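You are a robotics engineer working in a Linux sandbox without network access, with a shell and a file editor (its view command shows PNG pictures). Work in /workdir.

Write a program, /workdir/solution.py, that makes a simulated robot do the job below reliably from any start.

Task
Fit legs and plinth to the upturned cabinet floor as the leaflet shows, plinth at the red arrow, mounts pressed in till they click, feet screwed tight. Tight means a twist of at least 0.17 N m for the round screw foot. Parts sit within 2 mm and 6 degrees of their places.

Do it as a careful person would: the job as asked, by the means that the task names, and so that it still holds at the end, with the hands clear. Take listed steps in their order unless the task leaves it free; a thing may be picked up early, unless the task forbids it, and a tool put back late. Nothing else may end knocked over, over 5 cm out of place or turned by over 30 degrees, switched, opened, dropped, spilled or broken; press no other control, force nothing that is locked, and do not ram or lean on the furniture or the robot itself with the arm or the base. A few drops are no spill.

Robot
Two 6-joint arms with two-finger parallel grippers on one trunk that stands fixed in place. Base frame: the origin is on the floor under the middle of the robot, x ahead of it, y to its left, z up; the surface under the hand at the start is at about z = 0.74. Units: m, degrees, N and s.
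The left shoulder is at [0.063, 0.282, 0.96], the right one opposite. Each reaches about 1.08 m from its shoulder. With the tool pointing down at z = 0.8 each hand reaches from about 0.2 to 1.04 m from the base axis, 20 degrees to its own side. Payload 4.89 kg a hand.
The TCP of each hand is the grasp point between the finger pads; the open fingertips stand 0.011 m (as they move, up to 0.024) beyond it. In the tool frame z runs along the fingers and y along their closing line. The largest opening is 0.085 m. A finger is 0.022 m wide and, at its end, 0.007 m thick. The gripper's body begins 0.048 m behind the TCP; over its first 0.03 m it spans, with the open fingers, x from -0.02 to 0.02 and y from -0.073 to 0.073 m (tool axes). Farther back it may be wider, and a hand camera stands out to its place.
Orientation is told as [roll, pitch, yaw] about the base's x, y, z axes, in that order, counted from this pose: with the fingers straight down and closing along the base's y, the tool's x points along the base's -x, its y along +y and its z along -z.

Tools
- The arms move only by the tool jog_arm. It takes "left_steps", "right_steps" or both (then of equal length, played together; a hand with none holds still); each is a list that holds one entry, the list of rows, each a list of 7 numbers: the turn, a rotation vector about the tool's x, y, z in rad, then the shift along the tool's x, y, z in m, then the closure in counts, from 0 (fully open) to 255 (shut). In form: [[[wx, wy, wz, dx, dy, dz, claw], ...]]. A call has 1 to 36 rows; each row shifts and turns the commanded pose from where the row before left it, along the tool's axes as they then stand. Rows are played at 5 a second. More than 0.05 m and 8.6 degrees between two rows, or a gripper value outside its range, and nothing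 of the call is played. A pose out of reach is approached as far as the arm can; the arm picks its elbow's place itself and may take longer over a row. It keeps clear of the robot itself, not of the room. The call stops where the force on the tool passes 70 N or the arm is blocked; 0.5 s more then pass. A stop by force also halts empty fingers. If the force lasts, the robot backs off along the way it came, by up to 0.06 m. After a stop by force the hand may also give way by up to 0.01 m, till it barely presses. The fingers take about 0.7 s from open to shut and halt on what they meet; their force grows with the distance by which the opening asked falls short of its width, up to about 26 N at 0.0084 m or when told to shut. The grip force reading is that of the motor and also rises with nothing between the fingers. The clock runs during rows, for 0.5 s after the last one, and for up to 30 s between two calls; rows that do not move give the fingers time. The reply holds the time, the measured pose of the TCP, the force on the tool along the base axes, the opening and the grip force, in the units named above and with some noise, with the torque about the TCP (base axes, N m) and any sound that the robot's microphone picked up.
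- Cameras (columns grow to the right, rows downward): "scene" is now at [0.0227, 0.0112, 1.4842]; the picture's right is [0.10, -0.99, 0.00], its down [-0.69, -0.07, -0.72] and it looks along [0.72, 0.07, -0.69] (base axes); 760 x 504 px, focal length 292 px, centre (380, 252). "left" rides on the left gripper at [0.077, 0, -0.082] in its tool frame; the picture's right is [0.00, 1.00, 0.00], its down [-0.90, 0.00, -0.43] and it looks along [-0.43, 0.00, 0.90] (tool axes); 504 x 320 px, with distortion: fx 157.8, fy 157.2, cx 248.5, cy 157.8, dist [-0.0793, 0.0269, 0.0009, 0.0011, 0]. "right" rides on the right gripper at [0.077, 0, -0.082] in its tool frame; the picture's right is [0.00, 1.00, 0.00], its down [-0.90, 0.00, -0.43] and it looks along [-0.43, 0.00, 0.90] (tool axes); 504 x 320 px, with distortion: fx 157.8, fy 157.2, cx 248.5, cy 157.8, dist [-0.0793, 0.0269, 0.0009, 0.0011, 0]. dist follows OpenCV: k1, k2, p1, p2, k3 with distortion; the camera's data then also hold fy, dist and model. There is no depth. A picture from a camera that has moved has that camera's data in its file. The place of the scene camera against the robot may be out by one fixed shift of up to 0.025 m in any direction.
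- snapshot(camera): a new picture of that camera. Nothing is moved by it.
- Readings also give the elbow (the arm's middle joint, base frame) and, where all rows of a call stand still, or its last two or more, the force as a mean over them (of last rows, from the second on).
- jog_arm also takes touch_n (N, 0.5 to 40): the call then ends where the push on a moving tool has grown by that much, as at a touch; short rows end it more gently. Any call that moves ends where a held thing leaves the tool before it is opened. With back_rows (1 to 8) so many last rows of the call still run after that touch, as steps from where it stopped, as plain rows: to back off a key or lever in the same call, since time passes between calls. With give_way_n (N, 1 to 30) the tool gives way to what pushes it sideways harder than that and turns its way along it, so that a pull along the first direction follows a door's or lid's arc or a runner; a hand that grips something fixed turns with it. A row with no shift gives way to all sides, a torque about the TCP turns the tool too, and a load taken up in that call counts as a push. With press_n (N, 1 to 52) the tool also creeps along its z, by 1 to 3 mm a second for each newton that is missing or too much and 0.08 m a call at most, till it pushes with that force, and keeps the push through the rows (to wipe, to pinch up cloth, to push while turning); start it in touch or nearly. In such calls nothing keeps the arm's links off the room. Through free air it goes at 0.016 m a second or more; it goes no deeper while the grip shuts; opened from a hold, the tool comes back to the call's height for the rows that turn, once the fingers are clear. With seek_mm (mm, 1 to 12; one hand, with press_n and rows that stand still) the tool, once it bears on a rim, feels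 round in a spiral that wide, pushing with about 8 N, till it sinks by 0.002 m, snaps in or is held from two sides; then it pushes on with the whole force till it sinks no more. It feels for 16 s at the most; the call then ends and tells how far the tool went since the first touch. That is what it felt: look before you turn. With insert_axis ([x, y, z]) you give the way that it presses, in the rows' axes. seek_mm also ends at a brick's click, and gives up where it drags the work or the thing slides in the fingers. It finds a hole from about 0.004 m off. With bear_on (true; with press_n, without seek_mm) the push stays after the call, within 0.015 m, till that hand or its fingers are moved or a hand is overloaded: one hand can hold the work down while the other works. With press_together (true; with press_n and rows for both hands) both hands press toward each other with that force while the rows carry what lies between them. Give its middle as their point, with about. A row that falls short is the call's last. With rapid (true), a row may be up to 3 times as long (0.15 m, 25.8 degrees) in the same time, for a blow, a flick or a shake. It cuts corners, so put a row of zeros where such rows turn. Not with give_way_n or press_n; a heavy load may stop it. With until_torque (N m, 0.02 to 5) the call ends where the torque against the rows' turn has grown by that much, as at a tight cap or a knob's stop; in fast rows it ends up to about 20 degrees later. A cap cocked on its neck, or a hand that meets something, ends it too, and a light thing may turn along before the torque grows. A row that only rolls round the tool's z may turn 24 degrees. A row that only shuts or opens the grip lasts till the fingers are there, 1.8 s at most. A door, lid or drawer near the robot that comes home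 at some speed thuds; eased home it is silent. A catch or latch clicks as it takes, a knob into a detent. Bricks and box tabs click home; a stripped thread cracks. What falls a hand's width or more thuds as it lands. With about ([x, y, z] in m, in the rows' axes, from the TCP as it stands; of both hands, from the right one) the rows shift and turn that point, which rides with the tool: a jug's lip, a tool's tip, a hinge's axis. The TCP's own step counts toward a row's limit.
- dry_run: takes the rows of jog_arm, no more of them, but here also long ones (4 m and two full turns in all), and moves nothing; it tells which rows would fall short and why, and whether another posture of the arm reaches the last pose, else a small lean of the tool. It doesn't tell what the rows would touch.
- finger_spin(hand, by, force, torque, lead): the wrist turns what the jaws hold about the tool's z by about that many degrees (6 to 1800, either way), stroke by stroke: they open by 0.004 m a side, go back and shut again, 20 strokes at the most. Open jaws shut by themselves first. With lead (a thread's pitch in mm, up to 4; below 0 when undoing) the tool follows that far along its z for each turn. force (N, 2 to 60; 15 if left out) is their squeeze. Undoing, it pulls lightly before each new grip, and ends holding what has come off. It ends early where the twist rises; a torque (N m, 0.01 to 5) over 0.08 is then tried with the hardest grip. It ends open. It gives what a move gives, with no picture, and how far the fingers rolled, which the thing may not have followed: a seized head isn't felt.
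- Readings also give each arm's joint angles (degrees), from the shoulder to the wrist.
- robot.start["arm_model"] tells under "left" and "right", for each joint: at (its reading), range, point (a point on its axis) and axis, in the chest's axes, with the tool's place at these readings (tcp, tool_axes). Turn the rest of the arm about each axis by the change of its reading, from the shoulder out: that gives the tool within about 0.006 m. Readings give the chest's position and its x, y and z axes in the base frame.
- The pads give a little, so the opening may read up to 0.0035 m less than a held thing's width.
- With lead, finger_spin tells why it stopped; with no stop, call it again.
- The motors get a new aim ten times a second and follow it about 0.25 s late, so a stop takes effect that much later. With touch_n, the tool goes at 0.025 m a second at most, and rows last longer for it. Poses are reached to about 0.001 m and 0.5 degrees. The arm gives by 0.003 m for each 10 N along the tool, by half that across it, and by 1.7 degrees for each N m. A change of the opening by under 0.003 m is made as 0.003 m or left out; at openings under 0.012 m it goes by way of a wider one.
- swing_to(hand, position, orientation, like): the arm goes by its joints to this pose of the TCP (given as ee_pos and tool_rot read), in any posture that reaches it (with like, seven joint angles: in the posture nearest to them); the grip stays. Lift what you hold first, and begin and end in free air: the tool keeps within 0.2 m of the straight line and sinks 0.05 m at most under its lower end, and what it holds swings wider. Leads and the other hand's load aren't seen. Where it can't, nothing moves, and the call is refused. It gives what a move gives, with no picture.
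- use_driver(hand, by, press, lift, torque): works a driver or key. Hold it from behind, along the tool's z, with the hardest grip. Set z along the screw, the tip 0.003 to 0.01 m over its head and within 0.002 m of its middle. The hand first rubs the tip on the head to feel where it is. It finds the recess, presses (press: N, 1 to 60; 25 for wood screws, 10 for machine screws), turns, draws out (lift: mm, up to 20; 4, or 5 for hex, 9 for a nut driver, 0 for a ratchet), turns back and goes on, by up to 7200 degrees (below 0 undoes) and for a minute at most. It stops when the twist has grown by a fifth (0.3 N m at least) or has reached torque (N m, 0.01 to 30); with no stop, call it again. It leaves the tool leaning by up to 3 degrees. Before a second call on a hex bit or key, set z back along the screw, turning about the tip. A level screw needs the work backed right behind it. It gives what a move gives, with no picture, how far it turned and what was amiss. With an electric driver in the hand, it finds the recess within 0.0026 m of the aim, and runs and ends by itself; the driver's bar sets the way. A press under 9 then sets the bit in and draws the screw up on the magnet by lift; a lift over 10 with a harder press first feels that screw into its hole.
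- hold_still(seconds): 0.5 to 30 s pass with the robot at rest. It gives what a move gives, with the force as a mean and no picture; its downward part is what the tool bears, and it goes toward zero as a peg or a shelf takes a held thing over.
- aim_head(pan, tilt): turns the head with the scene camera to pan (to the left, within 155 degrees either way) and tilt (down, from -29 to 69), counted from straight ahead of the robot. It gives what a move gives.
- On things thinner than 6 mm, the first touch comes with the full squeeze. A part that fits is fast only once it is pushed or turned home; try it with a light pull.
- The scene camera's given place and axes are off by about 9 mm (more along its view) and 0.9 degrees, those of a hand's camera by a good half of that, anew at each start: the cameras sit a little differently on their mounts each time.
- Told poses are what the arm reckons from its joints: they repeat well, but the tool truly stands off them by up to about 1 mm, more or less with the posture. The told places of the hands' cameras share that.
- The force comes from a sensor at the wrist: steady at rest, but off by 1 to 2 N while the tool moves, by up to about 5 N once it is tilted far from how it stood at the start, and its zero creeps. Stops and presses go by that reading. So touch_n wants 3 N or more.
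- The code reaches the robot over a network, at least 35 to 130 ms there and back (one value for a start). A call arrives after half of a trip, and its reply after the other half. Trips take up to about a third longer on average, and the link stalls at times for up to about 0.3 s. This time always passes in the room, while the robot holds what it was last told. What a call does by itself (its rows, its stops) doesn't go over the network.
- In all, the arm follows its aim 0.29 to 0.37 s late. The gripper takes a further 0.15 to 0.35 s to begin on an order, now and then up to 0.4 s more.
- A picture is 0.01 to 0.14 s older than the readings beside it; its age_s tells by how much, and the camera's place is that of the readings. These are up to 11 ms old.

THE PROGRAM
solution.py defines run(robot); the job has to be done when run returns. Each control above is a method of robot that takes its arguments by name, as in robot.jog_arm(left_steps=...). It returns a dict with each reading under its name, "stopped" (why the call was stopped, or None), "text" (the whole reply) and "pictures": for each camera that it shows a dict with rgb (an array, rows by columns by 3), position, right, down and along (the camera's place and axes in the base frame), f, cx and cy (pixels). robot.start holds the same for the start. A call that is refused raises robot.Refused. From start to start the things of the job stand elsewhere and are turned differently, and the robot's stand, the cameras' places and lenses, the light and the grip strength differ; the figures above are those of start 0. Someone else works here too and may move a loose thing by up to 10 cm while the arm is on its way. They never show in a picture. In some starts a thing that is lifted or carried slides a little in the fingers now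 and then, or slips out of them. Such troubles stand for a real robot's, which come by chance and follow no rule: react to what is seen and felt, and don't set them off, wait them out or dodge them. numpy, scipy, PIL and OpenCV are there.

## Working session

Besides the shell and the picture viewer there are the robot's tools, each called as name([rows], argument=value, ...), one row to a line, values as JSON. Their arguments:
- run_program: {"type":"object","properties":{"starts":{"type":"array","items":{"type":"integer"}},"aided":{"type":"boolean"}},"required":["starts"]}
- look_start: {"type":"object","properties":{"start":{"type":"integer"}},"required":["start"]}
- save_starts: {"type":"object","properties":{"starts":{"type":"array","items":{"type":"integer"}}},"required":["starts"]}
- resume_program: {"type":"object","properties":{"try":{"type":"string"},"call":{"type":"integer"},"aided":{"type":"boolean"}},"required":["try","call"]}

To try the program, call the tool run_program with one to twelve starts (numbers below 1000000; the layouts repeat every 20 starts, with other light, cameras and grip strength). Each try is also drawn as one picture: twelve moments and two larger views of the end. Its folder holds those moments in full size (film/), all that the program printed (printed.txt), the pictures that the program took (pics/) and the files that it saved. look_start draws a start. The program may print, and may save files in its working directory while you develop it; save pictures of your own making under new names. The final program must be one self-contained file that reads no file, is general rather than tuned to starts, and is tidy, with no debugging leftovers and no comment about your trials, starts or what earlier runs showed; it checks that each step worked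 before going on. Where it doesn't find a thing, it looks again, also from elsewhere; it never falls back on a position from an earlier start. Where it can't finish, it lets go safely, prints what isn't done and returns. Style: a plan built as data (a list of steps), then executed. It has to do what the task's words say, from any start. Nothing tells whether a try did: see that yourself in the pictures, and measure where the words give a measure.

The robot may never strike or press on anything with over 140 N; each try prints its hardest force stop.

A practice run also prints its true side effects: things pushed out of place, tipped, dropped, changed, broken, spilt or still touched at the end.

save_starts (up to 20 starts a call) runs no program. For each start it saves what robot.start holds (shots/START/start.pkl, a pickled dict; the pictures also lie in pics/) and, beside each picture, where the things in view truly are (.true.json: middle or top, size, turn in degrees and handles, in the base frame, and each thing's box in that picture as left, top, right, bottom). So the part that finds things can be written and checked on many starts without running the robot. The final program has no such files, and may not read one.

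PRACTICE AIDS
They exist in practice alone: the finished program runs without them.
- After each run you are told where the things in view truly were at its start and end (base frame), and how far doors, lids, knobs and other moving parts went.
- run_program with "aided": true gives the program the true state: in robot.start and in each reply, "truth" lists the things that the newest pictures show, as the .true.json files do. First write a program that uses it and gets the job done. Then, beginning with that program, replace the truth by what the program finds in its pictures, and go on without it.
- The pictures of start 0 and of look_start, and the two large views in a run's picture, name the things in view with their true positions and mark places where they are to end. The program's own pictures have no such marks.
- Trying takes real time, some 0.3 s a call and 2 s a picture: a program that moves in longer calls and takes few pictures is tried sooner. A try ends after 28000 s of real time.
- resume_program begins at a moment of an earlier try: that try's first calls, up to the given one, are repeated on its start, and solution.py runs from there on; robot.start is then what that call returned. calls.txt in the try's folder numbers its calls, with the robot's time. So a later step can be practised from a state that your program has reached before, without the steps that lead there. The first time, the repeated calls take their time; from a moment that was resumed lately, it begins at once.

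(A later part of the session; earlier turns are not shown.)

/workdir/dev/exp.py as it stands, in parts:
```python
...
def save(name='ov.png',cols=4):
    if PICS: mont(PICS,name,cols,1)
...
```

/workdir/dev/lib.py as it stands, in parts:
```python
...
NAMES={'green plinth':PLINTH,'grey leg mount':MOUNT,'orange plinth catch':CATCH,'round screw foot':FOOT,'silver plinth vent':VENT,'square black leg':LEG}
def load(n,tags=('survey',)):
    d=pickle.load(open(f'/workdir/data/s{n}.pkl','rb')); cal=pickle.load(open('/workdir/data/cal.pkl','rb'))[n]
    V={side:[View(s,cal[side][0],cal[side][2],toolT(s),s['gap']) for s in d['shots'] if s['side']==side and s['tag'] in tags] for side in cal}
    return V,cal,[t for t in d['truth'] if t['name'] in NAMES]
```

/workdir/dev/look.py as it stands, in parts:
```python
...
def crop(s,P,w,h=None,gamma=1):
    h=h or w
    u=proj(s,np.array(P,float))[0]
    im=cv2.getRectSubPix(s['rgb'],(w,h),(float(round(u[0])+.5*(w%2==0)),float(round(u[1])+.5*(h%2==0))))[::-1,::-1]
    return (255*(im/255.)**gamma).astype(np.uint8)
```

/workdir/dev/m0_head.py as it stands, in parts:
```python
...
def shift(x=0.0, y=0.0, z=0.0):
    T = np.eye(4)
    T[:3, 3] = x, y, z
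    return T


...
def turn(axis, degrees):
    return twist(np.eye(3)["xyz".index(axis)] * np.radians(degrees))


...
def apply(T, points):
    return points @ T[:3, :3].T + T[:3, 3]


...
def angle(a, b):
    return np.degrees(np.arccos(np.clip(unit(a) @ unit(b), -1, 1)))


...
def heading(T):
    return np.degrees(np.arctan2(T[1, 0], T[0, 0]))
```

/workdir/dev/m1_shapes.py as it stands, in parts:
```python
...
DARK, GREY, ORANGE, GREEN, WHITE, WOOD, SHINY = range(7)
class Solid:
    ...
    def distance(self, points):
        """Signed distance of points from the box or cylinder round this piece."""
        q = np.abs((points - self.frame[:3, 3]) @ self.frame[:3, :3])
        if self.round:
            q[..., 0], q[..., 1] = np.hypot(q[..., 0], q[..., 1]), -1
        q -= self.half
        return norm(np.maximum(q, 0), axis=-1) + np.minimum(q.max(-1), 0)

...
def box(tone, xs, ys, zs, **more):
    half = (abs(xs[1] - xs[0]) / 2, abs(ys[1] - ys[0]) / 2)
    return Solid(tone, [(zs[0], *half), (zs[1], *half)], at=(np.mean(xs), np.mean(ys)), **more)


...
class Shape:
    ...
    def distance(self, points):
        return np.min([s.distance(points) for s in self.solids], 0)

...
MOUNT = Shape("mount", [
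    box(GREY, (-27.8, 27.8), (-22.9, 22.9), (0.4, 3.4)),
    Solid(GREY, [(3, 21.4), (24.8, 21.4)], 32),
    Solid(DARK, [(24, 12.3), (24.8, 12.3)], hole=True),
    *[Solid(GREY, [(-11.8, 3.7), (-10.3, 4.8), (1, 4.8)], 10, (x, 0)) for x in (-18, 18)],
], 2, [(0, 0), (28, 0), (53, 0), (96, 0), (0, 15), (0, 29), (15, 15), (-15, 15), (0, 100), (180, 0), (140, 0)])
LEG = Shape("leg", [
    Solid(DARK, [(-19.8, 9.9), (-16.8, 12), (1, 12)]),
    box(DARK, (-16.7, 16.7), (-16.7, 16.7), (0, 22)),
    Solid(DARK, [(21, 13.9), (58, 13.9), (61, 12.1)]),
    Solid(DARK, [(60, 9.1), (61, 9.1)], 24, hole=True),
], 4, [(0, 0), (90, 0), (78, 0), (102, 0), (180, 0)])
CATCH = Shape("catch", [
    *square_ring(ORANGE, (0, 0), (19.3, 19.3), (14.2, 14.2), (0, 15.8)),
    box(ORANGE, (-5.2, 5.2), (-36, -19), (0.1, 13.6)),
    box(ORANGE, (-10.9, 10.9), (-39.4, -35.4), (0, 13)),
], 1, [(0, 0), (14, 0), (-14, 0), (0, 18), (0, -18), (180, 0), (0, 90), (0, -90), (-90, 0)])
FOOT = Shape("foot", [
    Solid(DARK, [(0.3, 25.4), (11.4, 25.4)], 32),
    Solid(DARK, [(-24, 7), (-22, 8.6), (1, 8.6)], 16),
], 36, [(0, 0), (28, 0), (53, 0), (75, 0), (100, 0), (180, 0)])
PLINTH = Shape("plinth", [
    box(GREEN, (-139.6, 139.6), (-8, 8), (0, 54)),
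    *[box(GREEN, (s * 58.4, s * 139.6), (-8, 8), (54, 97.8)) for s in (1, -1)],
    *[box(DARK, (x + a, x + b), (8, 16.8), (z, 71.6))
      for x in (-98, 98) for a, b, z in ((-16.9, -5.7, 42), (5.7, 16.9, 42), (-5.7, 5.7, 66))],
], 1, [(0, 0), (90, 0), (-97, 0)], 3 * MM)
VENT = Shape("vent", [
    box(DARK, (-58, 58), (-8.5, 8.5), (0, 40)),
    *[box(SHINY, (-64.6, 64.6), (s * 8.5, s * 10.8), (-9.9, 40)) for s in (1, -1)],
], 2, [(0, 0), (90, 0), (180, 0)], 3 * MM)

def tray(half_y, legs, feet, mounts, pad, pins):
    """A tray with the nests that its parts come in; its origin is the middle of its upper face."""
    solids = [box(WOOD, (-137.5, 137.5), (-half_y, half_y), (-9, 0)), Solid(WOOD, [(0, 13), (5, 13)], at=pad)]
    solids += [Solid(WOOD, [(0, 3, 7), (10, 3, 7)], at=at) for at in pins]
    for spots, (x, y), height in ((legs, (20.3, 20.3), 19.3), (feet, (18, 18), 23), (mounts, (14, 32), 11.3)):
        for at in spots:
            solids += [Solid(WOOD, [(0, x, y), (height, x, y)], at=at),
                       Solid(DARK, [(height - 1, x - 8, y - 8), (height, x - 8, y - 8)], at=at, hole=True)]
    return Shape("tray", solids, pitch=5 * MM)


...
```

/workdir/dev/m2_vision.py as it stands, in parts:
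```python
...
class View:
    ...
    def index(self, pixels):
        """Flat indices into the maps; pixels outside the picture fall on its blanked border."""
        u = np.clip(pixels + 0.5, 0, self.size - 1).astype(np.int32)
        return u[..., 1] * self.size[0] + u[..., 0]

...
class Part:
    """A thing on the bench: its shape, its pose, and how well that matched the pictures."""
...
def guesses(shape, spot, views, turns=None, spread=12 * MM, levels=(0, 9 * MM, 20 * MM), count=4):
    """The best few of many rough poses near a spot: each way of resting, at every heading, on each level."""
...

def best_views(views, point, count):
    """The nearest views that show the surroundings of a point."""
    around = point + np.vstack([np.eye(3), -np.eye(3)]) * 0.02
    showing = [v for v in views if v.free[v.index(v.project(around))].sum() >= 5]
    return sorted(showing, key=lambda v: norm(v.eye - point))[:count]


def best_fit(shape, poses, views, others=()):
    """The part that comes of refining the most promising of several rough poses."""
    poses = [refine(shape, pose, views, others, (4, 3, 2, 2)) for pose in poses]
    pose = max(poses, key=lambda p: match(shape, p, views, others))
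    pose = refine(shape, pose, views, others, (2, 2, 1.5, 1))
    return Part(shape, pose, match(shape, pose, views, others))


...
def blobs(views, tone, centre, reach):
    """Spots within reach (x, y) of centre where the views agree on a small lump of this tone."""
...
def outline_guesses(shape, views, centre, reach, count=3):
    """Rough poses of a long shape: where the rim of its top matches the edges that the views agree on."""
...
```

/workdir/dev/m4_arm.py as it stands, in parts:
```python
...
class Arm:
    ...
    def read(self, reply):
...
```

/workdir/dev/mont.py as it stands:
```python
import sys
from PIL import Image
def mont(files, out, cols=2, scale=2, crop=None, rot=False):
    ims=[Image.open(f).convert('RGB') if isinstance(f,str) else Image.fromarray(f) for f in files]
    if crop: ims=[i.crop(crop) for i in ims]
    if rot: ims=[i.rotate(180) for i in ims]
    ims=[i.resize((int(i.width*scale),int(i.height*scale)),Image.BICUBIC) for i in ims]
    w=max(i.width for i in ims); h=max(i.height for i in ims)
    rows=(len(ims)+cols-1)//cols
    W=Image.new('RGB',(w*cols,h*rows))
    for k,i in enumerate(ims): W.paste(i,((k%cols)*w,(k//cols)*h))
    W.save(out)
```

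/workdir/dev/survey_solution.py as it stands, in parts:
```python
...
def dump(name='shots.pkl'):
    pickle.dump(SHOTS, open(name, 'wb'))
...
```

View /workdir/pics/a.png

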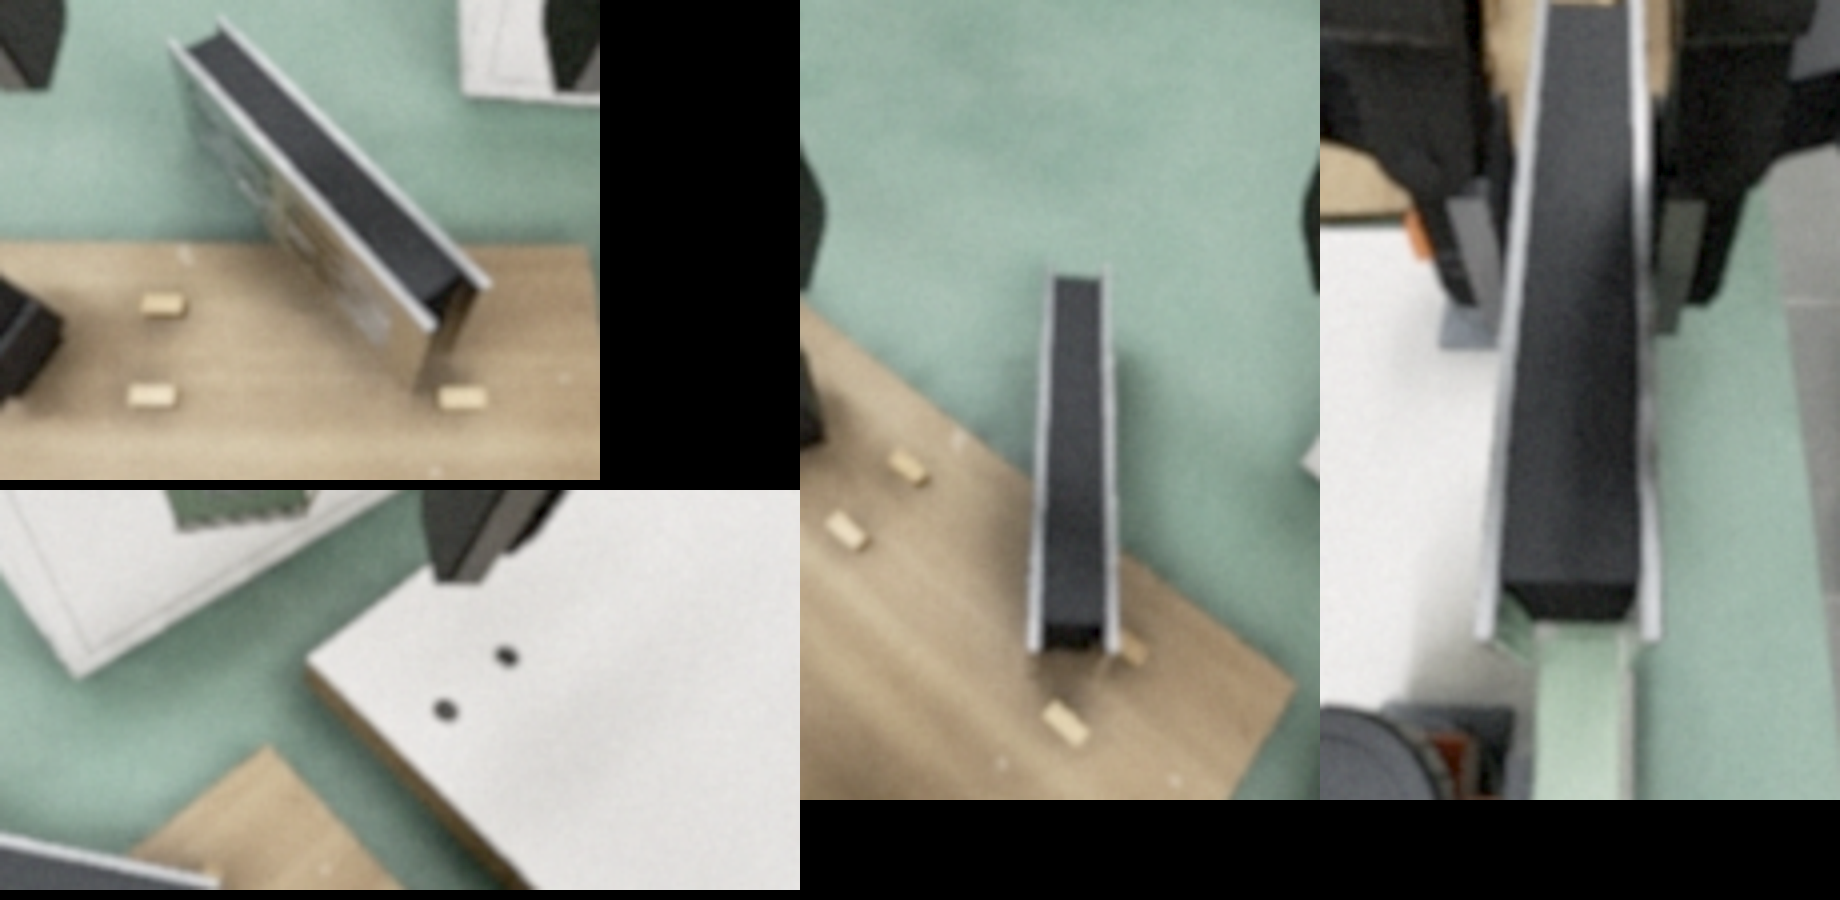

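```bash
cd /workdir && python3 - <<'EOF'
import re
s=open('dev/m1_shapes.py').read()
s=s.replace("""    box(DARK, (-58, 58), (-8.5, 8.5), (0, 40)),
    *[box(SHINY, (-64.6, 64.6), (s * 8.5, s * 10.8), (-9.9, 40)) for s in (1, -1)],""","""    box(DARK, (-58, 58), (-8.5, 8.5), (0, 44)),
    *[box(SHINY, (-64.8, 64.8), (s * 8.5, s * 10.9), (-6, 44)) for s in (1, -1)],""").replace("3 * MM)\n\n\n\ndef tray","3 * MM)\n\n\ndef tray")
open('dev/m1_shapes.py','w').write(s)
s=open('dev/m3_find.py').read().rstrip('\n')+'''


def overlap(a, b):
    """How deep one part reaches into the other."""
    if norm(a.middle - b.middle) > a.shape.radius + b.shape.radius:
        return 0.0
    return -min(p.distance(apply(q.pose, q.shape.skin)).min() for p, q in ((a, b), (b, a)))


def likely_parts(shapes, views, centre, reach, known):
    """Everything within reach (x, y) of centre that looks like one of the shapes and is not a known part."""
    found = []
    for shape in {PLINTH, VENT} & set(shapes):
        for pose in outline_guesses(shape, views, centre, reach, 5):
            found.append(best_fit(shape, twins(shape, pose), best_views(views, pose[:3, 3], 6), known))
    for tone, count in ((DARK, 14), (GREY, 8), (ORANGE, 3)):
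        small = [s for s in shapes if s.tone == tone and s is not VENT]
        spots = [s for s in blobs(views, tone, centre, reach) if all(p.distance(s) > 6 * MM for p in known)] if small else []
        for spot, shape in itertools.product(spots[:count], small):
            near = best_views(views, spot, 4)
            if len(near) > 1:
                found.append(best_fit(shape, guesses(shape, spot, near, spread=18 * MM, count=3), near, known))
    return found
'''
open('dev/m3_find.py','w').write(s+'\n')
s=open('dev/m2_vision.py').read()
s=s.replace('''def best_views(''','''def twins(shape, pose):
    """This pose and the ones that are easily mistaken for it."""
    flip = {PLINTH: turn("z", 180), VENT: shift(z=38 * MM) @ turn("x", 180), CATCH: shift(z=15.8 * MM) @ turn("y", 180)}
    return [pose, pose @ flip[shape]] if shape in flip else [pose]


def best_views(''')
open('dev/m2_vision.py','w').write(s)
EOF
cat > dev/t_det.py <<'EOF'
exec(open('/workdir/dev/lib.py').read())
for n in map(int,sys.argv[1:]):
    V,cal,T=load(n,('survey','cal')); res={}
    F=cal['left'][1]
    for side,s in (('left',1),('right',-1)):
        t0=time.time()
        C=likely_parts([MOUNT,LEG,CATCH,FOOT,VENT,PLINTH],V[side],F[:3,3]+(0.02,s*0.32,0),(0.35,0.34),[])
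        res[side]=[(p.shape.name,p.pose,p.score) for p in C]; print(n,side,'%.1f'%(time.time()-t0),flush=True)
    pickle.dump(res,open(f'/workdir/data/cand{n}.pkl','wb'))
EOF
export OMP_NUM_THREADS=1 OPENBLAS_NUM_THREADS=1; (python3 dev/t_det.py $(seq 100 109) > /tmp/a.log 2>&1 &  python3 dev/t_det.py $(seq 110 119) > /tmp/b.log 2>&1; wait); cat /tmp/a.log /tmp/b.log | tr '\n' ';'; python3 -c "
import pickle; b=pickle.load(open('data/boards.pkl','rb')); print(type(b), list(b.items())[:3])"
```

```text
100 left 10.4;100 right 10.5;101 left 9.1;101 right 9.7;102 left 10.0;102 right 10.3;103 left 10.1;103 right 10.3;104 left 10.3;104 right 10.9;105 left 9.2;105 right 10.4;106 left 8.8;106 right 10.0;107 left 10.2;107 right 10.3;108 left 9.5;108 right 11.5;109 left 12.3;109 right 12.6;110 left 10.9;110 right 10.3;111 left 10.1;111 right 9.7;112 left 9.9;112 right 10.5;113 left 9.2;113 right 10.4;114 left 10.0;114 right 10.9;115 left 10.0;115 right 10.3;116 left 10.6;116 right 11.0;117 left 10.1;117 right 10.9;118 left 9.0;118 right 13.0;119 left 12.1;119 right 15.0;<class 'dict'> [(100, {'leaflet': array([[ 9.93768511e-01, -1.11443639e-01,  2.11242919e-03,
         1.03006763e+00],
       [ 1.11441674e-01,  9.93770446e-01,  1.02676135e-03,
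         1.19409527e-01],
       [-2.21369571e-03, -7.84950452e-04,  9.99997242e-01,
         7.43043376e-01],
       [ 0.00000000e+00,  0.00000000e+00,  0.00000000e+00,
         1.00000000e+00]]), 'left': array([[ 9.99997984e-01,  1.99491963e-03,  2.30140479e-04,
         8.26402625e-01],
       [-1.99475018e-03,  9.99997741e-01, -7.34196976e-04,
         3.90605626e-01],
       [-2.31604623e-04,  7.33736423e-04,  9.99999704e-01,
         7.48797220e-01],
       [ 0.00000000e+00,  0.00000000e+00,  0.00000000e+00,
         1.00000000e+00]]), 'right': array([[ 9.99895916e-01,  1.43103493e-02, -1.83605951e-03,
         8.28502431e-01],
       [-1.43093539e-02,  9.99897462e-01,  5.54156461e-04,
        -2.40807348e-01],
       [ 1.84380141e-03, -5.27825957e-04,  9.99998161e-01,
         7.49079699e-01],
       [ 0.00000000e+00,  0.00000000e+00,  0.00000000e+00,
         1.00000000e+00]])}), (101, {'leaflet': array([[ 9.99999115e-01,  8.36570036e-04,  1.03417736e-03,
         8.75251253e-01],
       [-8.36937917e-04,  9.99999587e-01,  3.55341445e-04,
         7.70952809e-02],
       [-1.03387967e-03, -3.56206672e-04,  9.99999402e-01,
         7.40915324e-01],
       [ 0.00000000e+00,  0.00000000e+00,  0.00000000e+00,
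         1.00000000e+00]]), 'left': array([[ 0.9999924 ,  0.00373512, -0.00112091,  0.67526776],
       [-0.003733  ,  0.99999126,  0.00188445,  0.3883261 ],
       [ 0.00112794, -0.00188025,  0.9999976 ,  0.74966418],
       [ 0.        ,  0.        ,  0.        ,  1.        ]]), 'right': array([[ 9.99965639e-01,  7.76749964e-03, -2.89595148e-03,
         6.69298031e-01],
       [-7.76562515e-03,  9.99969631e-01,  6.57962897e-04,
        -2.35767281e-01],
       [ 2.90097426e-03, -6.35451415e-04,  9.99995590e-01,
         7.50207103e-01],
       [ 0.00000000e+00,  0.00000000e+00,  0.00000000e+00,
         1.00000000e+00]])}), (102, {'leaflet': array([[ 0.99599246, -0.08940454,  0.00241938,  0.97500682],
       [ 0.08939929,  0.99599345,  0.00219452,  0.06350497],
       [-0.00260589, -0.00196943,  0.99999467,  0.74270248],
       [ 0.        ,  0.        ,  0.        ,  1.        ]]), 'left': array([[ 9.99999054e-01,  1.04276266e-03, -8.96690658e-04,
         7.74049167e-01],
       [-1.04288611e-03,  9.99999447e-01, -1.37211166e-04,
         2.89098765e-01],
       [ 8.96547083e-04,  1.38146182e-04,  9.99999589e-01,
         7.48851601e-01],
       [ 0.00000000e+00,  0.00000000e+00,  0.00000000e+00,
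         1.00000000e+00]]), 'right': array([[ 9.98432185e-01,  5.59657232e-02, -1.00525922e-03,
         7.62887213e-01],
       [-5.59660643e-02,  9.98432622e-01, -3.14406511e-04,
        -3.44012626e-01],
       [ 9.86087615e-04,  3.70173982e-04,  9.99999445e-01,
         7.48878917e-01],
       [ 0.00000000e+00,  0.00000000e+00,  0.00000000e+00,
         1.00000000e+00]])})]
```

```bash
cd /workdir && cat >> dev/m3_find.py <<'EOF'

def sift(candidates, wanted, known):
    """The best candidates that clash neither with the known parts nor with each other; wanted lists their shapes."""
    wanted, chosen = list(wanted), []
    for part in sorted(candidates, key=lambda p: -p.score * (1.8 if p.shape is VENT else 1)):
        low = apply(part.pose, part.shape.corners)[:, 2].min()
        if (part.shape in wanted and part.score > 0.16 and TABLE_Z - 6 * MM < low < FLOOR_Z + 15 * MM
                and all(overlap(part, other) < 5 * MM for other in known + chosen)):
            wanted.remove(part.shape)
            chosen.append(part)
    return chosen
EOF
cat > dev/t_sift.py <<'EOF'
exec(open('/workdir/dev/lib.py').read())
SH={s.name:s for s in (MOUNT,LEG,CATCH,FOOT,VENT,PLINTH)}
B=pickle.load(open('/workdir/data/boards.pkl','rb')); W={}
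cal=pickle.load(open('/workdir/data/cal.pkl','rb'))
for n in range(100,120):
    T=[t for t in pickle.load(open(f'/workdir/data/s{n}.pkl','rb'))['truth'] if t['name'] in NAMES]
    res=pickle.load(open(f'/workdir/data/cand{n}.pkl','rb'))
    C=[Part(SH[a],b,c) for s in res for a,b,c in res[s]]
    known=[Part(FLOOR,cal[n]['left'][1]),Part(LEAFLET,B[n]['leaflet']),Part(TRAYS[0],B[n]['left']),Part(TRAYS[1],B[n]['right'])]
    S=sift(C,[MOUNT,LEG,FOOT]*4+[CATCH]*2+[VENT,PLINTH],known); W[n]=[(p.shape.name,p.pose,p.score) for p in S]
    hit=set(); out=[]
    for p in S:
        dd=[norm(p.middle-t['centre']) if NAMES[t['name']] is p.shape else 9 for t in T]; k=int(np.argmin(dd))
        tilt=angle(p.pose[:3,2],UP); dy=(heading(p.pose)-T[k]['yaw']+180)%360-180
        if dd[k]<.015: hit.add(k)
        if dd[k]>.006 or abs(tilt-T[k]['tilt'])>7 or (p.shape in(PLINTH,CATCH) and abs(dy)>8): out.append('   %s %.2f %s off %.1f tilt %.0f/%.0f dyaw %.0f'%(p.shape.name,p.score,np.round(p.middle*1e3),dd[k]*1e3,tilt,T[k]['tilt'],dy))
    rest=sift(C,[MOUNT,LEG,FOOT,CATCH,VENT,PLINTH],known+S)
    print(n,len(S),len(T),'min',{s:round(min([p.score for p in S if p.shape.name==s]+[9]),2) for s in SH}.values().__repr__().replace('np.float64','')[12:],'next',[(p.shape.name,round(float(p.score),2)) for p in rest])
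    for o in out: print(o)
    for k,t in enumerate(T):
        if k not in hit: print('   MISSED',t['name'],t['centre'],t['yaw'],t['tilt'],[(p.shape.name,round(float(p.score),2)) for p in C if norm(p.middle-t['centre'])<.02 and p.shape is NAMES[t['name']]])
pickle.dump(W,open('/workdir/data/worlds.pkl','wb'))
EOF
python3 dev/t_sift.py
```

```text
100 14 15 min [(0.22), (0.41), (0.42), (0.47), (0.34), (0.65)]) next [('plinth', 0.65), ('mount', 0.62), ('vent', 0.34), ('foot', 0.58), ('leg', 0.52), ('catch', 0.42)]
   foot 0.58 [ 854. -359.  766.] off 92.7 tilt 4/2 dyaw 60
   mount 0.22 [1023.  302.  764.] off 311.7 tilt 120/0 dyaw -175
   MISSED square black leg [0.825, 0.294, 0.79] -90.0 0 [('leg', 0.51)]
   MISSED square black leg [0.83, -0.121, 0.79] -91.0 0 [('leg', 0.44)]
   MISSED grey leg mount [0.727, 0.398, 0.768] -90.0 0 [('mount', 0.65)]
101 15 15 min [(0.39), (0.18), (0.39), (0.35), (0.28), (0.58)]) next [('mount', 0.58), ('plinth', 0.58), ('vent', 0.28), ('leg', 0.42), ('catch', 0.4), ('foot', 0.38)]
   plinth 0.58 [ 835. -252.  789.] off 9.6 tilt 0/0 dyaw 180
   foot 0.38 [ 688. -392.  757.] off 131.7 tilt 3/0 dyaw 79
   leg 0.28 [725. 297. 783.] off 6.5 tilt 5/0 dyaw 0
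   leg 0.18 [463. 299. 804.] off 261.8 tilt 173/0 dyaw -86
   MISSED square black leg [0.669, -0.184, 0.79] -90.0 0 [('leg', 0.35)]
   MISSED round screw foot [0.669, -0.262, 0.768] -90.0 0 [('foot', 0.37)]
102 12 15 min [(0.22), (0.46), (0.37), (0.17), (0.33), (0.65)]) next [('plinth', 0.65), ('foot', 0.62), ('vent', 0.33), ('mount', 0.58), ('catch', 0.55), ('leg', 0.46)]
   catch 0.55 [ 668. -248.  757.] off 0.6 tilt 179/0 dyaw 179
   catch 0.37 [639. 217. 757.] off 1.1 tilt 179/0 dyaw 180
   mount 0.22 [1006. -117.  763.] off 413.3 tilt 116/0 dyaw -171
   foot 0.19 [ 759. -296.  784.] off 75.5 tilt 34/0 dyaw -95
   foot 0.17 [779. 191. 782.] off 110.5 tilt 36/0 dyaw -56
   MISSED square black leg [0.775, 0.194, 0.79] -90.0 0 [('leg', 0.49)]
   MISSED square black leg [0.77, -0.224, 0.79] -93.0 0 [('leg', 0.54)]
   MISSED square black leg [0.766, -0.292, 0.79] -93.0 0 [('leg', 0.48)]
   MISSED grey leg mount [0.664, -0.349, 0.768] -93.0 0 [('mount', 0.62)]
   MISSED grey leg mount [0.659, -0.442, 0.768] -93.0 0 [('mount', 0.6)]
   MISSED round screw foot [0.761, -0.37, 0.768] -93.0 0 [('foot', 0.53)]
103 12 15 min [(0.42), (0.51), (0.34), (0.41), (0.38), (0.62)]) next [('vent', 0.38), ('plinth', 0.62), ('mount', 0.59), ('leg', 0.57), ('foot', 0.57), ('catch', 0.37)]
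   foot 0.57 [ 830. -475.  767.] off 114.1 tilt 2/2 dyaw -59
   catch 0.34 [ 764. -245.  757.] off 1.6 tilt 180/0 dyaw 180
   MISSED square black leg [0.872, 0.191, 0.79] -85.0 0 [('leg', 0.44)]
   MISSED square black leg [0.866, -0.217, 0.79] -91.0 0 [('leg', 0.42)]
   MISSED orange plinth catch [0.737, 0.198, 0.757] 166.0 0 [('catch', 0.33), ('catch', 0.33)]
   MISSED grey leg mount [0.758, 0.377, 0.768] -85.0 0 [('mount', 0.57)]
   MISSED grey leg mount [0.766, 0.286, 0.768] -85.0 0 [('mount', 0.57)]
104 13 15 min [(0.54), (0.45), (0.38), (0.18), (0.35), (0.66)]) next [('mount', 0.67), ('plinth', 0.66), ('foot', 0.63), ('vent', 0.35), ('catch', 0.48), ('leg', 0.45)]
   foot 0.63 [ 751. -469.  767.] off 105.1 tilt 3/0 dyaw 88
   foot 0.18 [724. 200. 779.] off 93.3 tilt 52/3 dyaw -150
   MISSED square black leg [0.725, 0.194, 0.79] -90.0 0 [('leg', 0.46)]
   MISSED square black leg [0.715, -0.224, 0.79] -90.0 0 [('leg', 0.28)]
   MISSED square black leg [0.715, -0.292, 0.79] -90.0 0 [('leg', 0.44)]
   MISSED round screw foot [0.714, -0.37, 0.768] -90.0 0 [('foot', 0.55)]
105 16 15 min [(0.2), (0.19), (0.51), (0.43), (0.36), (0.66)]) next [('plinth', 0.66), ('mount', 0.66), ('vent', 0.36), ('leg', 0.55), ('foot', 0.54), ('catch', 0.51)]
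   catch 0.51 [ 621. -199.  757.] off 0.3 tilt 179/0 dyaw 180
   catch 0.51 [ 621. -199.  757.] off 0.3 tilt 179/0 dyaw 180
   foot 0.43 [ 737. -447.  761.] off 199.6 tilt 69/0 dyaw -155
   mount 0.21 [499. 419. 776.] off 97.0 tilt 145/27 dyaw -158
   mount 0.20 [ 503. -372.  766.] off 124.3 tilt 170/0 dyaw 179
   leg 0.19 [489.  54. 779.] off 290.8 tilt 102/0 dyaw -9
   MISSED square black leg [0.721, -0.168, 0.79] -89.0 0 [('leg', 0.48)]
   MISSED orange plinth catch [0.602, 0.277, 0.757] -71.0 0 [('catch', 0.44)]
   MISSED grey leg mount [0.624, -0.299, 0.768] -89.0 0 [('mount', 0.69)]
   MISSED grey leg mount [0.625, -0.393, 0.768] -89.0 0 [('mount', 0.66)]
106 11 15 min [(0.18), (0.16), (0.45), (0.47), (0.27), (0.74)]) next [('plinth', 0.74), ('mount', 0.62), ('leg', 0.59), ('catch', 0.51), ('vent', 0.27), ('foot', 0.47)]
   catch 0.51 [593. -97. 758.] off 1.4 tilt 179/0 dyaw 180
   catch 0.45 [623. 352. 756.] off 3.4 tilt 179/0 dyaw -180
   mount 0.18 [499. 154. 773.] off 303.4 tilt 158/14 dyaw -6
   leg 0.16 [491. 122. 790.] off 300.2 tilt 100/3 dyaw 47
   MISSED square black leg [0.725, 0.344, 0.79] -90.0 0 [('leg', 0.38)]
   MISSED square black leg [0.694, -0.13, 0.79] -87.0 0 [('leg', 0.55)]
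   MISSED grey leg mount [0.6, -0.197, 0.768] -87.0 0 [('mount', 0.69)]
   MISSED grey leg mount [0.605, -0.291, 0.768] -87.0 0 [('mount', 0.65)]
   MISSED round screw foot [0.725, 0.538, 0.768] -90.0 0 [('foot', 0.56)]
   MISSED round screw foot [0.698, -0.208, 0.768] -87.0 0 [('foot', 0.6)]
107 13 15 min [(0.23), (0.55), (0.38), (0.48), (0.37), (0.66)]) next [('mount', 0.67), ('plinth', 0.66), ('vent', 0.37), ('leg', 0.58), ('catch', 0.54), ('foot', 0.5)]
   foot 0.50 [ 743. -496.  757.] off 139.5 tilt 56/0 dyaw 89
   catch 0.38 [ 606. -289.  757.] off 0.6 tilt 179/0 dyaw 180
   mount 0.23 [944.  91. 764.] off 430.0 tilt 162/15 dyaw -116
   MISSED square black leg [0.735, -0.213, 0.79] -94.0 0 [('leg', 0.44)]
   MISSED square black leg [0.731, -0.281, 0.79] -94.0 0 [('leg', 0.42)]
   MISSED grey leg mount [0.63, -0.356, 0.768] 94.0 0 [('mount', 0.64)]
   MISSED round screw foot [0.726, -0.358, 0.768] -94.0 0 [('foot', 0.44)]
108 14 15 min [(0.21), (0.16), (0.5), (0.43), (0.31), (0.71)]) next [('plinth', 0.71), ('mount', 0.63), ('vent', 0.31), ('foot', 0.55), ('catch', 0.5), ('leg', 0.5)]
   catch 0.50 [ 667. -249.  757.] off 0.7 tilt 179/0 dyaw 180
   mount 0.22 [ 554. -476.  765.] off 118.7 tilt 174/0 dyaw -180
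   mount 0.21 [553. -94. 778.] off 281.2 tilt 23/0 dyaw -176
   leg 0.18 [549. -11. 778.] off 302.2 tilt 68/0 dyaw 115
   leg 0.16 [481. -14. 798.] off 352.9 tilt 167/0 dyaw 96
   MISSED square black leg [0.775, 0.194, 0.79] -90.0 0 [('leg', 0.46)]
   MISSED square black leg [0.767, -0.22, 0.79] -90.0 0 [('leg', 0.53)]
   MISSED square black leg [0.767, -0.288, 0.79] -90.0 0 [('leg', 0.45)]
   MISSED orange plinth catch [0.675, 0.2, 0.757] -90.0 0 [('catch', 0.43)]
   MISSED grey leg mount [0.669, -0.35, 0.768] -90.0 0 [('mount', 0.69)]
   MISSED grey leg mount [0.668, -0.444, 0.768] -90.0 0 [('mount', 0.67)]
109 14 15 min [(0.23), (0.47), (0.5), (0.18), (0.43), (0.63)]) next [('vent', 0.43), ('foot', 0.66), ('mount', 0.64), ('plinth', 0.63), ('leg', 0.63), ('catch', 0.5)]
   foot 0.66 [ 789. -459.  767.] off 103.2 tilt 3/0 dyaw 85
   catch 0.50 [673. 201. 757.] off 2.4 tilt 180/0 dyaw -180
   catch 0.50 [673. 201. 757.] off 2.5 tilt 180/0 dyaw -180
   mount 0.26 [1003. -227.  759.] off 378.7 tilt 33/0 dyaw 179
   mount 0.23 [975. 147. 757.] off 413.0 tilt 176/96 dyaw -175
   foot 0.18 [570. -12. 785.] off 394.9 tilt 101/0 dyaw 177
   MISSED square black leg [0.775, 0.194, 0.79] -90.0 0 [('leg', 0.51)]
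   MISSED square black leg [0.737, -0.219, 0.79] -87.0 0 [('leg', 0.48)]
   MISSED orange plinth catch [0.639, -0.255, 0.757] -87.0 0 [('catch', 0.46)]
   MISSED grey leg mount [0.647, -0.355, 0.768] -87.0 0 [('mount', 0.61)]
   MISSED grey leg mount [0.653, -0.448, 0.768] -87.0 0 [('mount', 0.63)]
   MISSED round screw foot [0.746, -0.365, 0.768] -87.0 0 [('foot', 0.57)]
110 14 15 min [(0.17), (0.35), (0.37), (0.16), (0.37), (0.39)]) next [('vent', 0.37), ('leg', 0.57), ('catch', 0.52), ('mount', 0.51), ('foot', 0.5), ('plinth', 0.39)]
   mount 0.17 [ 602. -480.  755.] off 165.0 tilt 19/28 dyaw 66
   foot 0.16 [599.  45. 772.] off 361.9 tilt 92/3 dyaw -20
   MISSED grey leg mount [0.72, 0.438, 0.768] -89.0 0 [('mount', 0.52)]
   MISSED grey leg mount [0.722, 0.346, 0.768] -89.0 0 [('mount', 0.57)]
   MISSED grey leg mount [0.733, -0.303, 0.768] -88.0 0 [('mount', 0.5)]
111 15 15 min [(0.22), (0.18), (0.54), (0.27), (0.39), (0.59)]) next [('vent', 0.39), ('mount', 0.62), ('leg', 0.6), ('plinth', 0.59), ('catch', 0.54), ('foot', 0.51)]
   foot 0.27 [ 644. -403.  763.] off 84.6 tilt 16/3 dyaw 176
   mount 0.22 [992.  35. 766.] off 349.8 tilt 132/29 dyaw 165
   leg 0.18 [530. 143. 783.] off 194.3 tilt 101/0 dyaw -101
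   MISSED square black leg [0.748, -0.266, 0.79] -85.0 0 [('leg', 0.5)]
   MISSED orange plinth catch [0.629, 0.168, 0.754] 0.0 21 [('catch', 0.52)]
   MISSED grey leg mount [0.643, -0.401, 0.768] 171.0 2 [('mount', 0.55)]
   MISSED grey leg mount [0.669, -0.498, 0.768] -85.0 0 [('mount', 0.58)]
112 16 15 min [(0.19), (0.47), (0.41), (0.47), (0.38), (0.67)]) next [('mount', 0.71), ('vent', 0.38), ('plinth', 0.67), ('foot', 0.62), ('leg', 0.59), ('catch', 0.54)]
   foot 0.62 [ 921. -461.  767.] off 134.4 tilt 2/3 dyaw -79
   catch 0.41 [ 775. -245.  758.] off 1.0 tilt 179/0 dyaw -180
   mount 0.19 [653. -16. 766.] off 297.6 tilt 178/27 dyaw -111
   MISSED grey leg mount [0.777, -0.345, 0.768] -90.0 0 [('mount', 0.69)]
113 14 15 min [(0.2), (0.31), (0.44), (0.52), (0.36), (0.57)]) next [('vent', 0.36), ('mount', 0.62), ('leg', 0.62), ('catch', 0.59), ('foot', 0.57), ('plinth', 0.57)]
   catch 0.59 [576. 248. 756.] off 2.1 tilt 179/0 dyaw 180
   foot 0.52 [ 654. -409.  767.] off 98.0 tilt 4/0 dyaw 95
   catch 0.44 [ 589. -196.  759.] off 2.3 tilt 180/0 dyaw 180
   mount 0.20 [456.  96. 758.] off 255.6 tilt 38/29 dyaw 4
   MISSED square black leg [0.688, -0.238, 0.79] -92.0 0 [('leg', 0.39)]
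   MISSED grey leg mount [0.588, -0.296, 0.768] -92.0 0 [('mount', 0.56)]
   MISSED round screw foot [0.685, -0.316, 0.768] -92.0 0 [('foot', 0.51)]
114 13 15 min [(0.46), (0.18), (0.43), (0.16), (0.31), (0.64)]) next [('mount', 0.65), ('plinth', 0.64), ('vent', 0.31), ('catch', 0.51), ('foot', 0.47), ('leg', 0.44)]
   foot 0.47 [ 664. -311.  768.] off 92.4 tilt 5/0 dyaw 84
   catch 0.43 [ 589. -110.  757.] off 0.6 tilt 178/0 dyaw 179
   foot 0.23 [691. -84. 781.] off 139.8 tilt 47/0 dyaw -68
   leg 0.18 [382. 132. 771.] off 366.0 tilt 105/0 dyaw -62
   foot 0.16 [456. 110. 768.] off 401.4 tilt 102/0 dyaw -179
   MISSED square black leg [0.681, 0.342, 0.79] -91.0 0 [('leg', 0.44)]
   MISSED square black leg [0.687, -0.077, 0.79] -88.0 0 [('leg', 0.46)]
   MISSED square black leg [0.689, -0.145, 0.79] -88.0 0 [('leg', 0.45)]
   MISSED orange plinth catch [0.581, 0.349, 0.757] -91.0 0 [('catch', 0.35), ('catch', 0.37)]
   MISSED round screw foot [0.683, 0.536, 0.768] -91.0 0 [('foot', 0.51)]
   MISSED round screw foot [0.682, 0.442, 0.768] -91.0 0 [('foot', 0.59)]
   MISSED round screw foot [0.691, -0.223, 0.768] -88.0 0 [('foot', 0.59)]
115 15 15 min [(0.23), (0.2), (0.48), (0.25), (0.35), (0.6)]) next [('vent', 0.35), ('foot', 0.6), ('plinth', 0.6), ('mount', 0.55), ('leg', 0.5), ('catch', 0.48)]
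   foot 0.52 [ 712. -329.  766.] off 112.8 tilt 7/0 dyaw 94
   foot 0.25 [462. 111. 773.] off 382.0 tilt 96/2 dyaw -10
   mount 0.23 [907.  17. 760.] off 379.9 tilt 164/0 dyaw -175
   leg 0.23 [456.  80. 777.] off 287.6 tilt 175/0 dyaw 96
   leg 0.20 [422. 139. 781.] off 307.8 tilt 107/0 dyaw -82
   MISSED square black leg [0.699, -0.073, 0.79] -94.0 0 [('leg', 0.45)]
   MISSED square black leg [0.771, 0.548, 0.79] -90.0 0 [('leg', 0.43)]
   MISSED square black leg [0.695, -0.14, 0.79] -94.0 0 [('leg', 0.46)]
   MISSED orange plinth catch [0.522, 0.349, 0.754] -108.0 12 [('catch', 0.44)]
   MISSED grey leg mount [0.593, -0.196, 0.768] -94.0 0 [('mount', 0.56)]
   MISSED round screw foot [0.69, -0.218, 0.768] -94.0 0 [('foot', 0.54)]
116 13 15 min [(0.17), (0.57), (0.46), (0.51), (0.44), (0.66)]) next [('vent', 0.44), ('mount', 0.66), ('plinth', 0.66), ('leg', 0.6), ('foot', 0.53), ('catch', 0.47)]
   foot 0.53 [ 756. -480.  767.] off 115.4 tilt 4/3 dyaw 77
   catch 0.46 [675. 198. 756.] off 1.9 tilt 180/0 dyaw 180
   mount 0.17 [559. 475. 774.] off 101.5 tilt 38/27 dyaw 150
   MISSED square black leg [0.752, -0.221, 0.79] -93.0 0 [('leg', 0.48)]
   MISSED square black leg [0.748, -0.289, 0.79] -93.0 0 [('leg', 0.48)]
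   MISSED grey leg mount [0.677, 0.298, 0.768] -90.0 0 [('mount', 0.61)]
   MISSED grey leg mount [0.647, -0.345, 0.768] -93.0 0 [('mount', 0.69)]
117 14 15 min [(0.2), (0.17), (0.44), (0.37), (0.32), (0.6)]) next [('mount', 0.6), ('plinth', 0.6), ('vent', 0.32), ('foot', 0.47), ('leg', 0.46), ('catch', 0.44)]
   leg 0.46 [1026.  390.  754.] off 7.2 tilt 90/90 dyaw 180
   mount 0.21 [969. 185. 768.] off 376.5 tilt 123/0 dyaw -169
   mount 0.20 [1013. -176.  762.] off 365.2 tilt 153/0 dyaw -163
   leg 0.18 [560. 223. 801.] off 257.9 tilt 176/0 dyaw 91
   leg 0.17 [492.  16. 800.] off 341.8 tilt 175/0 dyaw 100
   MISSED square black leg [0.773, -0.178, 0.79] -92.0 0 [('leg', 0.49)]
   MISSED square black leg [0.771, -0.246, 0.79] -92.0 0 [('leg', 0.46)]
   MISSED orange plinth catch [0.755, 0.296, 0.757] 175.0 0 [('catch', 0.39), ('catch', 0.36)]
   MISSED grey leg mount [0.671, -0.304, 0.768] -92.0 0 [('mount', 0.62)]
   MISSED grey leg mount [0.667, -0.398, 0.768] -92.0 0 [('mount', 0.61)]
   MISSED round screw foot [0.768, -0.323, 0.768] -92.0 0 [('foot', 0.51)]
118 14 15 min [(0.21), (0.21), (0.45), (0.43), (0.28), (0.65)]) next [('plinth', 0.65), ('mount', 0.64), ('foot', 0.61), ('vent', 0.28), ('catch', 0.45), ('leg', 0.39)]
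   foot 0.61 [ 660. -525.  767.] off 114.3 tilt 1/0 dyaw 91
   mount 0.22 [ 911. -296.  763.] off 349.8 tilt 151/29 dyaw -84
   leg 0.21 [434. -73. 787.] off 321.2 tilt 98/0 dyaw -145
   mount 0.21 [443. 314. 762.] off 137.0 tilt 49/0 dyaw -87
   MISSED square black leg [0.689, -0.268, 0.79] -91.0 0 [('leg', 0.51)]
   MISSED square black leg [0.688, -0.336, 0.79] -91.0 0 [('leg', 0.46)]
   MISSED orange plinth catch [0.556, 0.179, 0.757] -72.0 0 [('catch', 0.3)]
   MISSED grey leg mount [0.577, 0.34, 0.768] -90.0 0 [('mount', 0.56)]
   MISSED grey leg mount [0.577, 0.248, 0.768] -90.0 0 [('mount', 0.58)]
   MISSED round screw foot [0.687, -0.414, 0.768] -91.0 0 [('foot', 0.51)]
119 14 15 min [(0.23), (0.47), (0.5), (0.45), (0.34), (0.62)]) next [('mount', 0.68), ('vent', 0.34), ('plinth', 0.62), ('foot', 0.56), ('leg', 0.55), ('catch', 0.5)]
   foot 0.56 [ 891. -425.  766.] off 125.4 tilt 4/3 dyaw -154
   catch 0.50 [774. 251. 758.] off 1.7 tilt 179/0 dyaw 179
   mount 0.23 [1053.  -89.  793.] off 345.8 tilt 137/0 dyaw 166
   MISSED square black leg [0.875, 0.244, 0.79] -90.0 0 [('leg', 0.46)]
   MISSED square black leg [0.875, -0.165, 0.79] -90.0 0 [('leg', 0.47)]
   MISSED orange plinth catch [0.775, -0.195, 0.757] -90.0 0 [('catch', 0.48), ('catch', 0.48)]
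   MISSED grey leg mount [0.777, -0.295, 0.768] -90.0 0 [('mount', 0.63)]
```

```bash
cd /workdir && python3 - <<'EOF'
s=open('dev/m3_find.py').read()
a=s.index('def overlap'); b=s.index('def likely_parts')
s=s[:a]+'''def clash(a, b):
    """Whether two parts would have to share the same room."""
    distance = norm(a.middle - b.middle)
    if distance > a.shape.radius + b.shape.radius or a.shape in TRAYS or b.shape in TRAYS:
        return False
    return distance < 18 * MM or min(p.distance(apply(q.pose, q.shape.skin)).min() for p, q in ((a, b), (b, a))) < -6 * MM


'''+s[b:]
s=s.replace("all(overlap(part, other) < 5 * MM for other in known + chosen)","not any(clash(part, other) for other in known + chosen)").replace("part.score > 0.16","part.score > 0.24")
open('dev/m3_find.py','w').write(s)
s=open('dev/t_sift.py').read()
s=s.replace("if dd[k]>.006 or","if p.shape is CATCH and dd[k]<.006 or (p.shape is FOOT and dd[k]>.05 and p.score>.35): continue\n        if dd[k]>.006 or")
s=s.replace("{s:round(min([p.score for p in S if p.shape.name==s]+[9]),2) for s in SH}.values().__repr__().replace('np.float64','')[12:]","[round(float(min([p.score for p in S if p.shape.name==s]+[9])),2) for s in SH]")
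open('dev/t_sift.py','w').write(s)
EOF
python3 dev/t_sift.py; ls runs/009_start106/pics | grep png | tr '\n' ' '
```

```text
100 16 15 min [0.52, 0.41, 0.42, 0.47, 0.34, 0.65] next []
101 16 15 min [0.39, 0.28, 0.39, 0.35, 0.28, 0.58] next []
   plinth 0.58 [ 835. -252.  789.] off 9.6 tilt 0/0 dyaw 180
   leg 0.28 [725. 297. 783.] off 6.5 tilt 5/0 dyaw 0
102 16 15 min [0.48, 0.46, 0.37, 0.53, 0.33, 0.65] next []
103 16 15 min [0.42, 0.42, 0.33, 0.41, 0.38, 0.62] next []
104 16 15 min [0.54, 0.28, 0.38, 0.49, 0.35, 0.66] next []
   leg 0.28 [ 712. -224.  798.] off 8.8 tilt 4/0 dyaw 86
105 16 15 min [0.5, 0.48, 0.44, 0.43, 0.36, 0.66] next []
106 16 15 min [0.57, 0.38, 0.45, 0.47, 0.27, 0.74] next []
107 16 15 min [0.59, 0.42, 0.38, 0.44, 0.37, 0.66] next []
108 16 15 min [0.61, 0.45, 0.43, 0.43, 0.31, 0.71] next []
109 16 15 min [0.48, 0.47, 0.46, 0.51, 0.43, 0.63] next [('mount', 0.26)]
110 16 15 min [0.5, 0.35, 0.37, 0.39, 0.37, 0.39] next []
111 16 15 min [0.55, 0.41, 0.52, 0.45, 0.39, 0.59] next []
112 16 15 min [0.61, 0.47, 0.41, 0.47, 0.38, 0.67] next [('plinth', 0.45)]
113 16 15 min [0.51, 0.31, 0.44, 0.51, 0.36, 0.57] next []
114 16 15 min [0.46, 0.44, 0.37, 0.47, 0.31, 0.64] next []
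115 16 15 min [0.55, 0.43, 0.44, 0.44, 0.35, 0.6] next [('foot', 0.25)]
116 16 15 min [0.61, 0.48, 0.46, 0.51, 0.44, 0.66] next []
117 16 15 min [0.5, 0.46, 0.39, 0.37, 0.32, 0.6] next []
   leg 0.46 [1026.  390.  754.] off 7.2 tilt 90/90 dyaw 180
118 16 15 min [0.56, 0.36, 0.3, 0.43, 0.28, 0.65] next []
119 16 15 min [0.44, 0.46, 0.48, 0.45, 0.34, 0.62] next []
000_left.png 000_right.png 000_scene.png 007_right.png 010_right.png 014_right.png 030_right.png 035_right.png 055_right.png 061_right.png 064_right.png 068_right.png 084_right.png 089_right.png 107_right.png 113_right.png 117_right.png 120_right.png 135_right.png 140_right.png 156_right.png 162_right.png 165_right.png 169_right.png 183_right.png 188_right.png 206_right.png 211_right.png 214_right.png 218_right.png 232_right.png 236_right.png 252_right.png 259_left.png 262_left.png 265_left.png 279_left.png 284_left.png 299_left.png 305_right.png 309_right.png 312_right.png 326_right.png 330_right.png 342_right.png 
```

```bash
cd /workdir && python3 - <<'EOF'
from PIL import Image
import numpy as np
W=Image.new('RGB',(1800,960))
for k,(n,box) in enumerate((('009_start106/pics/236_right',(170,120,320,240)),('009_start106/pics/252_right',(190,120,310,216)),('009_start106/pics/284_left',(170,120,320,240)),('009_start106/pics/299_left',(190,120,310,216)),('009_start106/pics/342_right',(170,110,320,230)),('012_start106/pics/443_right',(200,0,400,160)))):
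    im=Image.open(f'runs/{n}.png').convert('RGB').crop(box).rotate(180).resize((600,480),Image.BICUBIC)
    W.paste(im,((k%3)*600,(k//3)*480))
W.save('pics/a.png')
EOF
```

```text
(no output)
```

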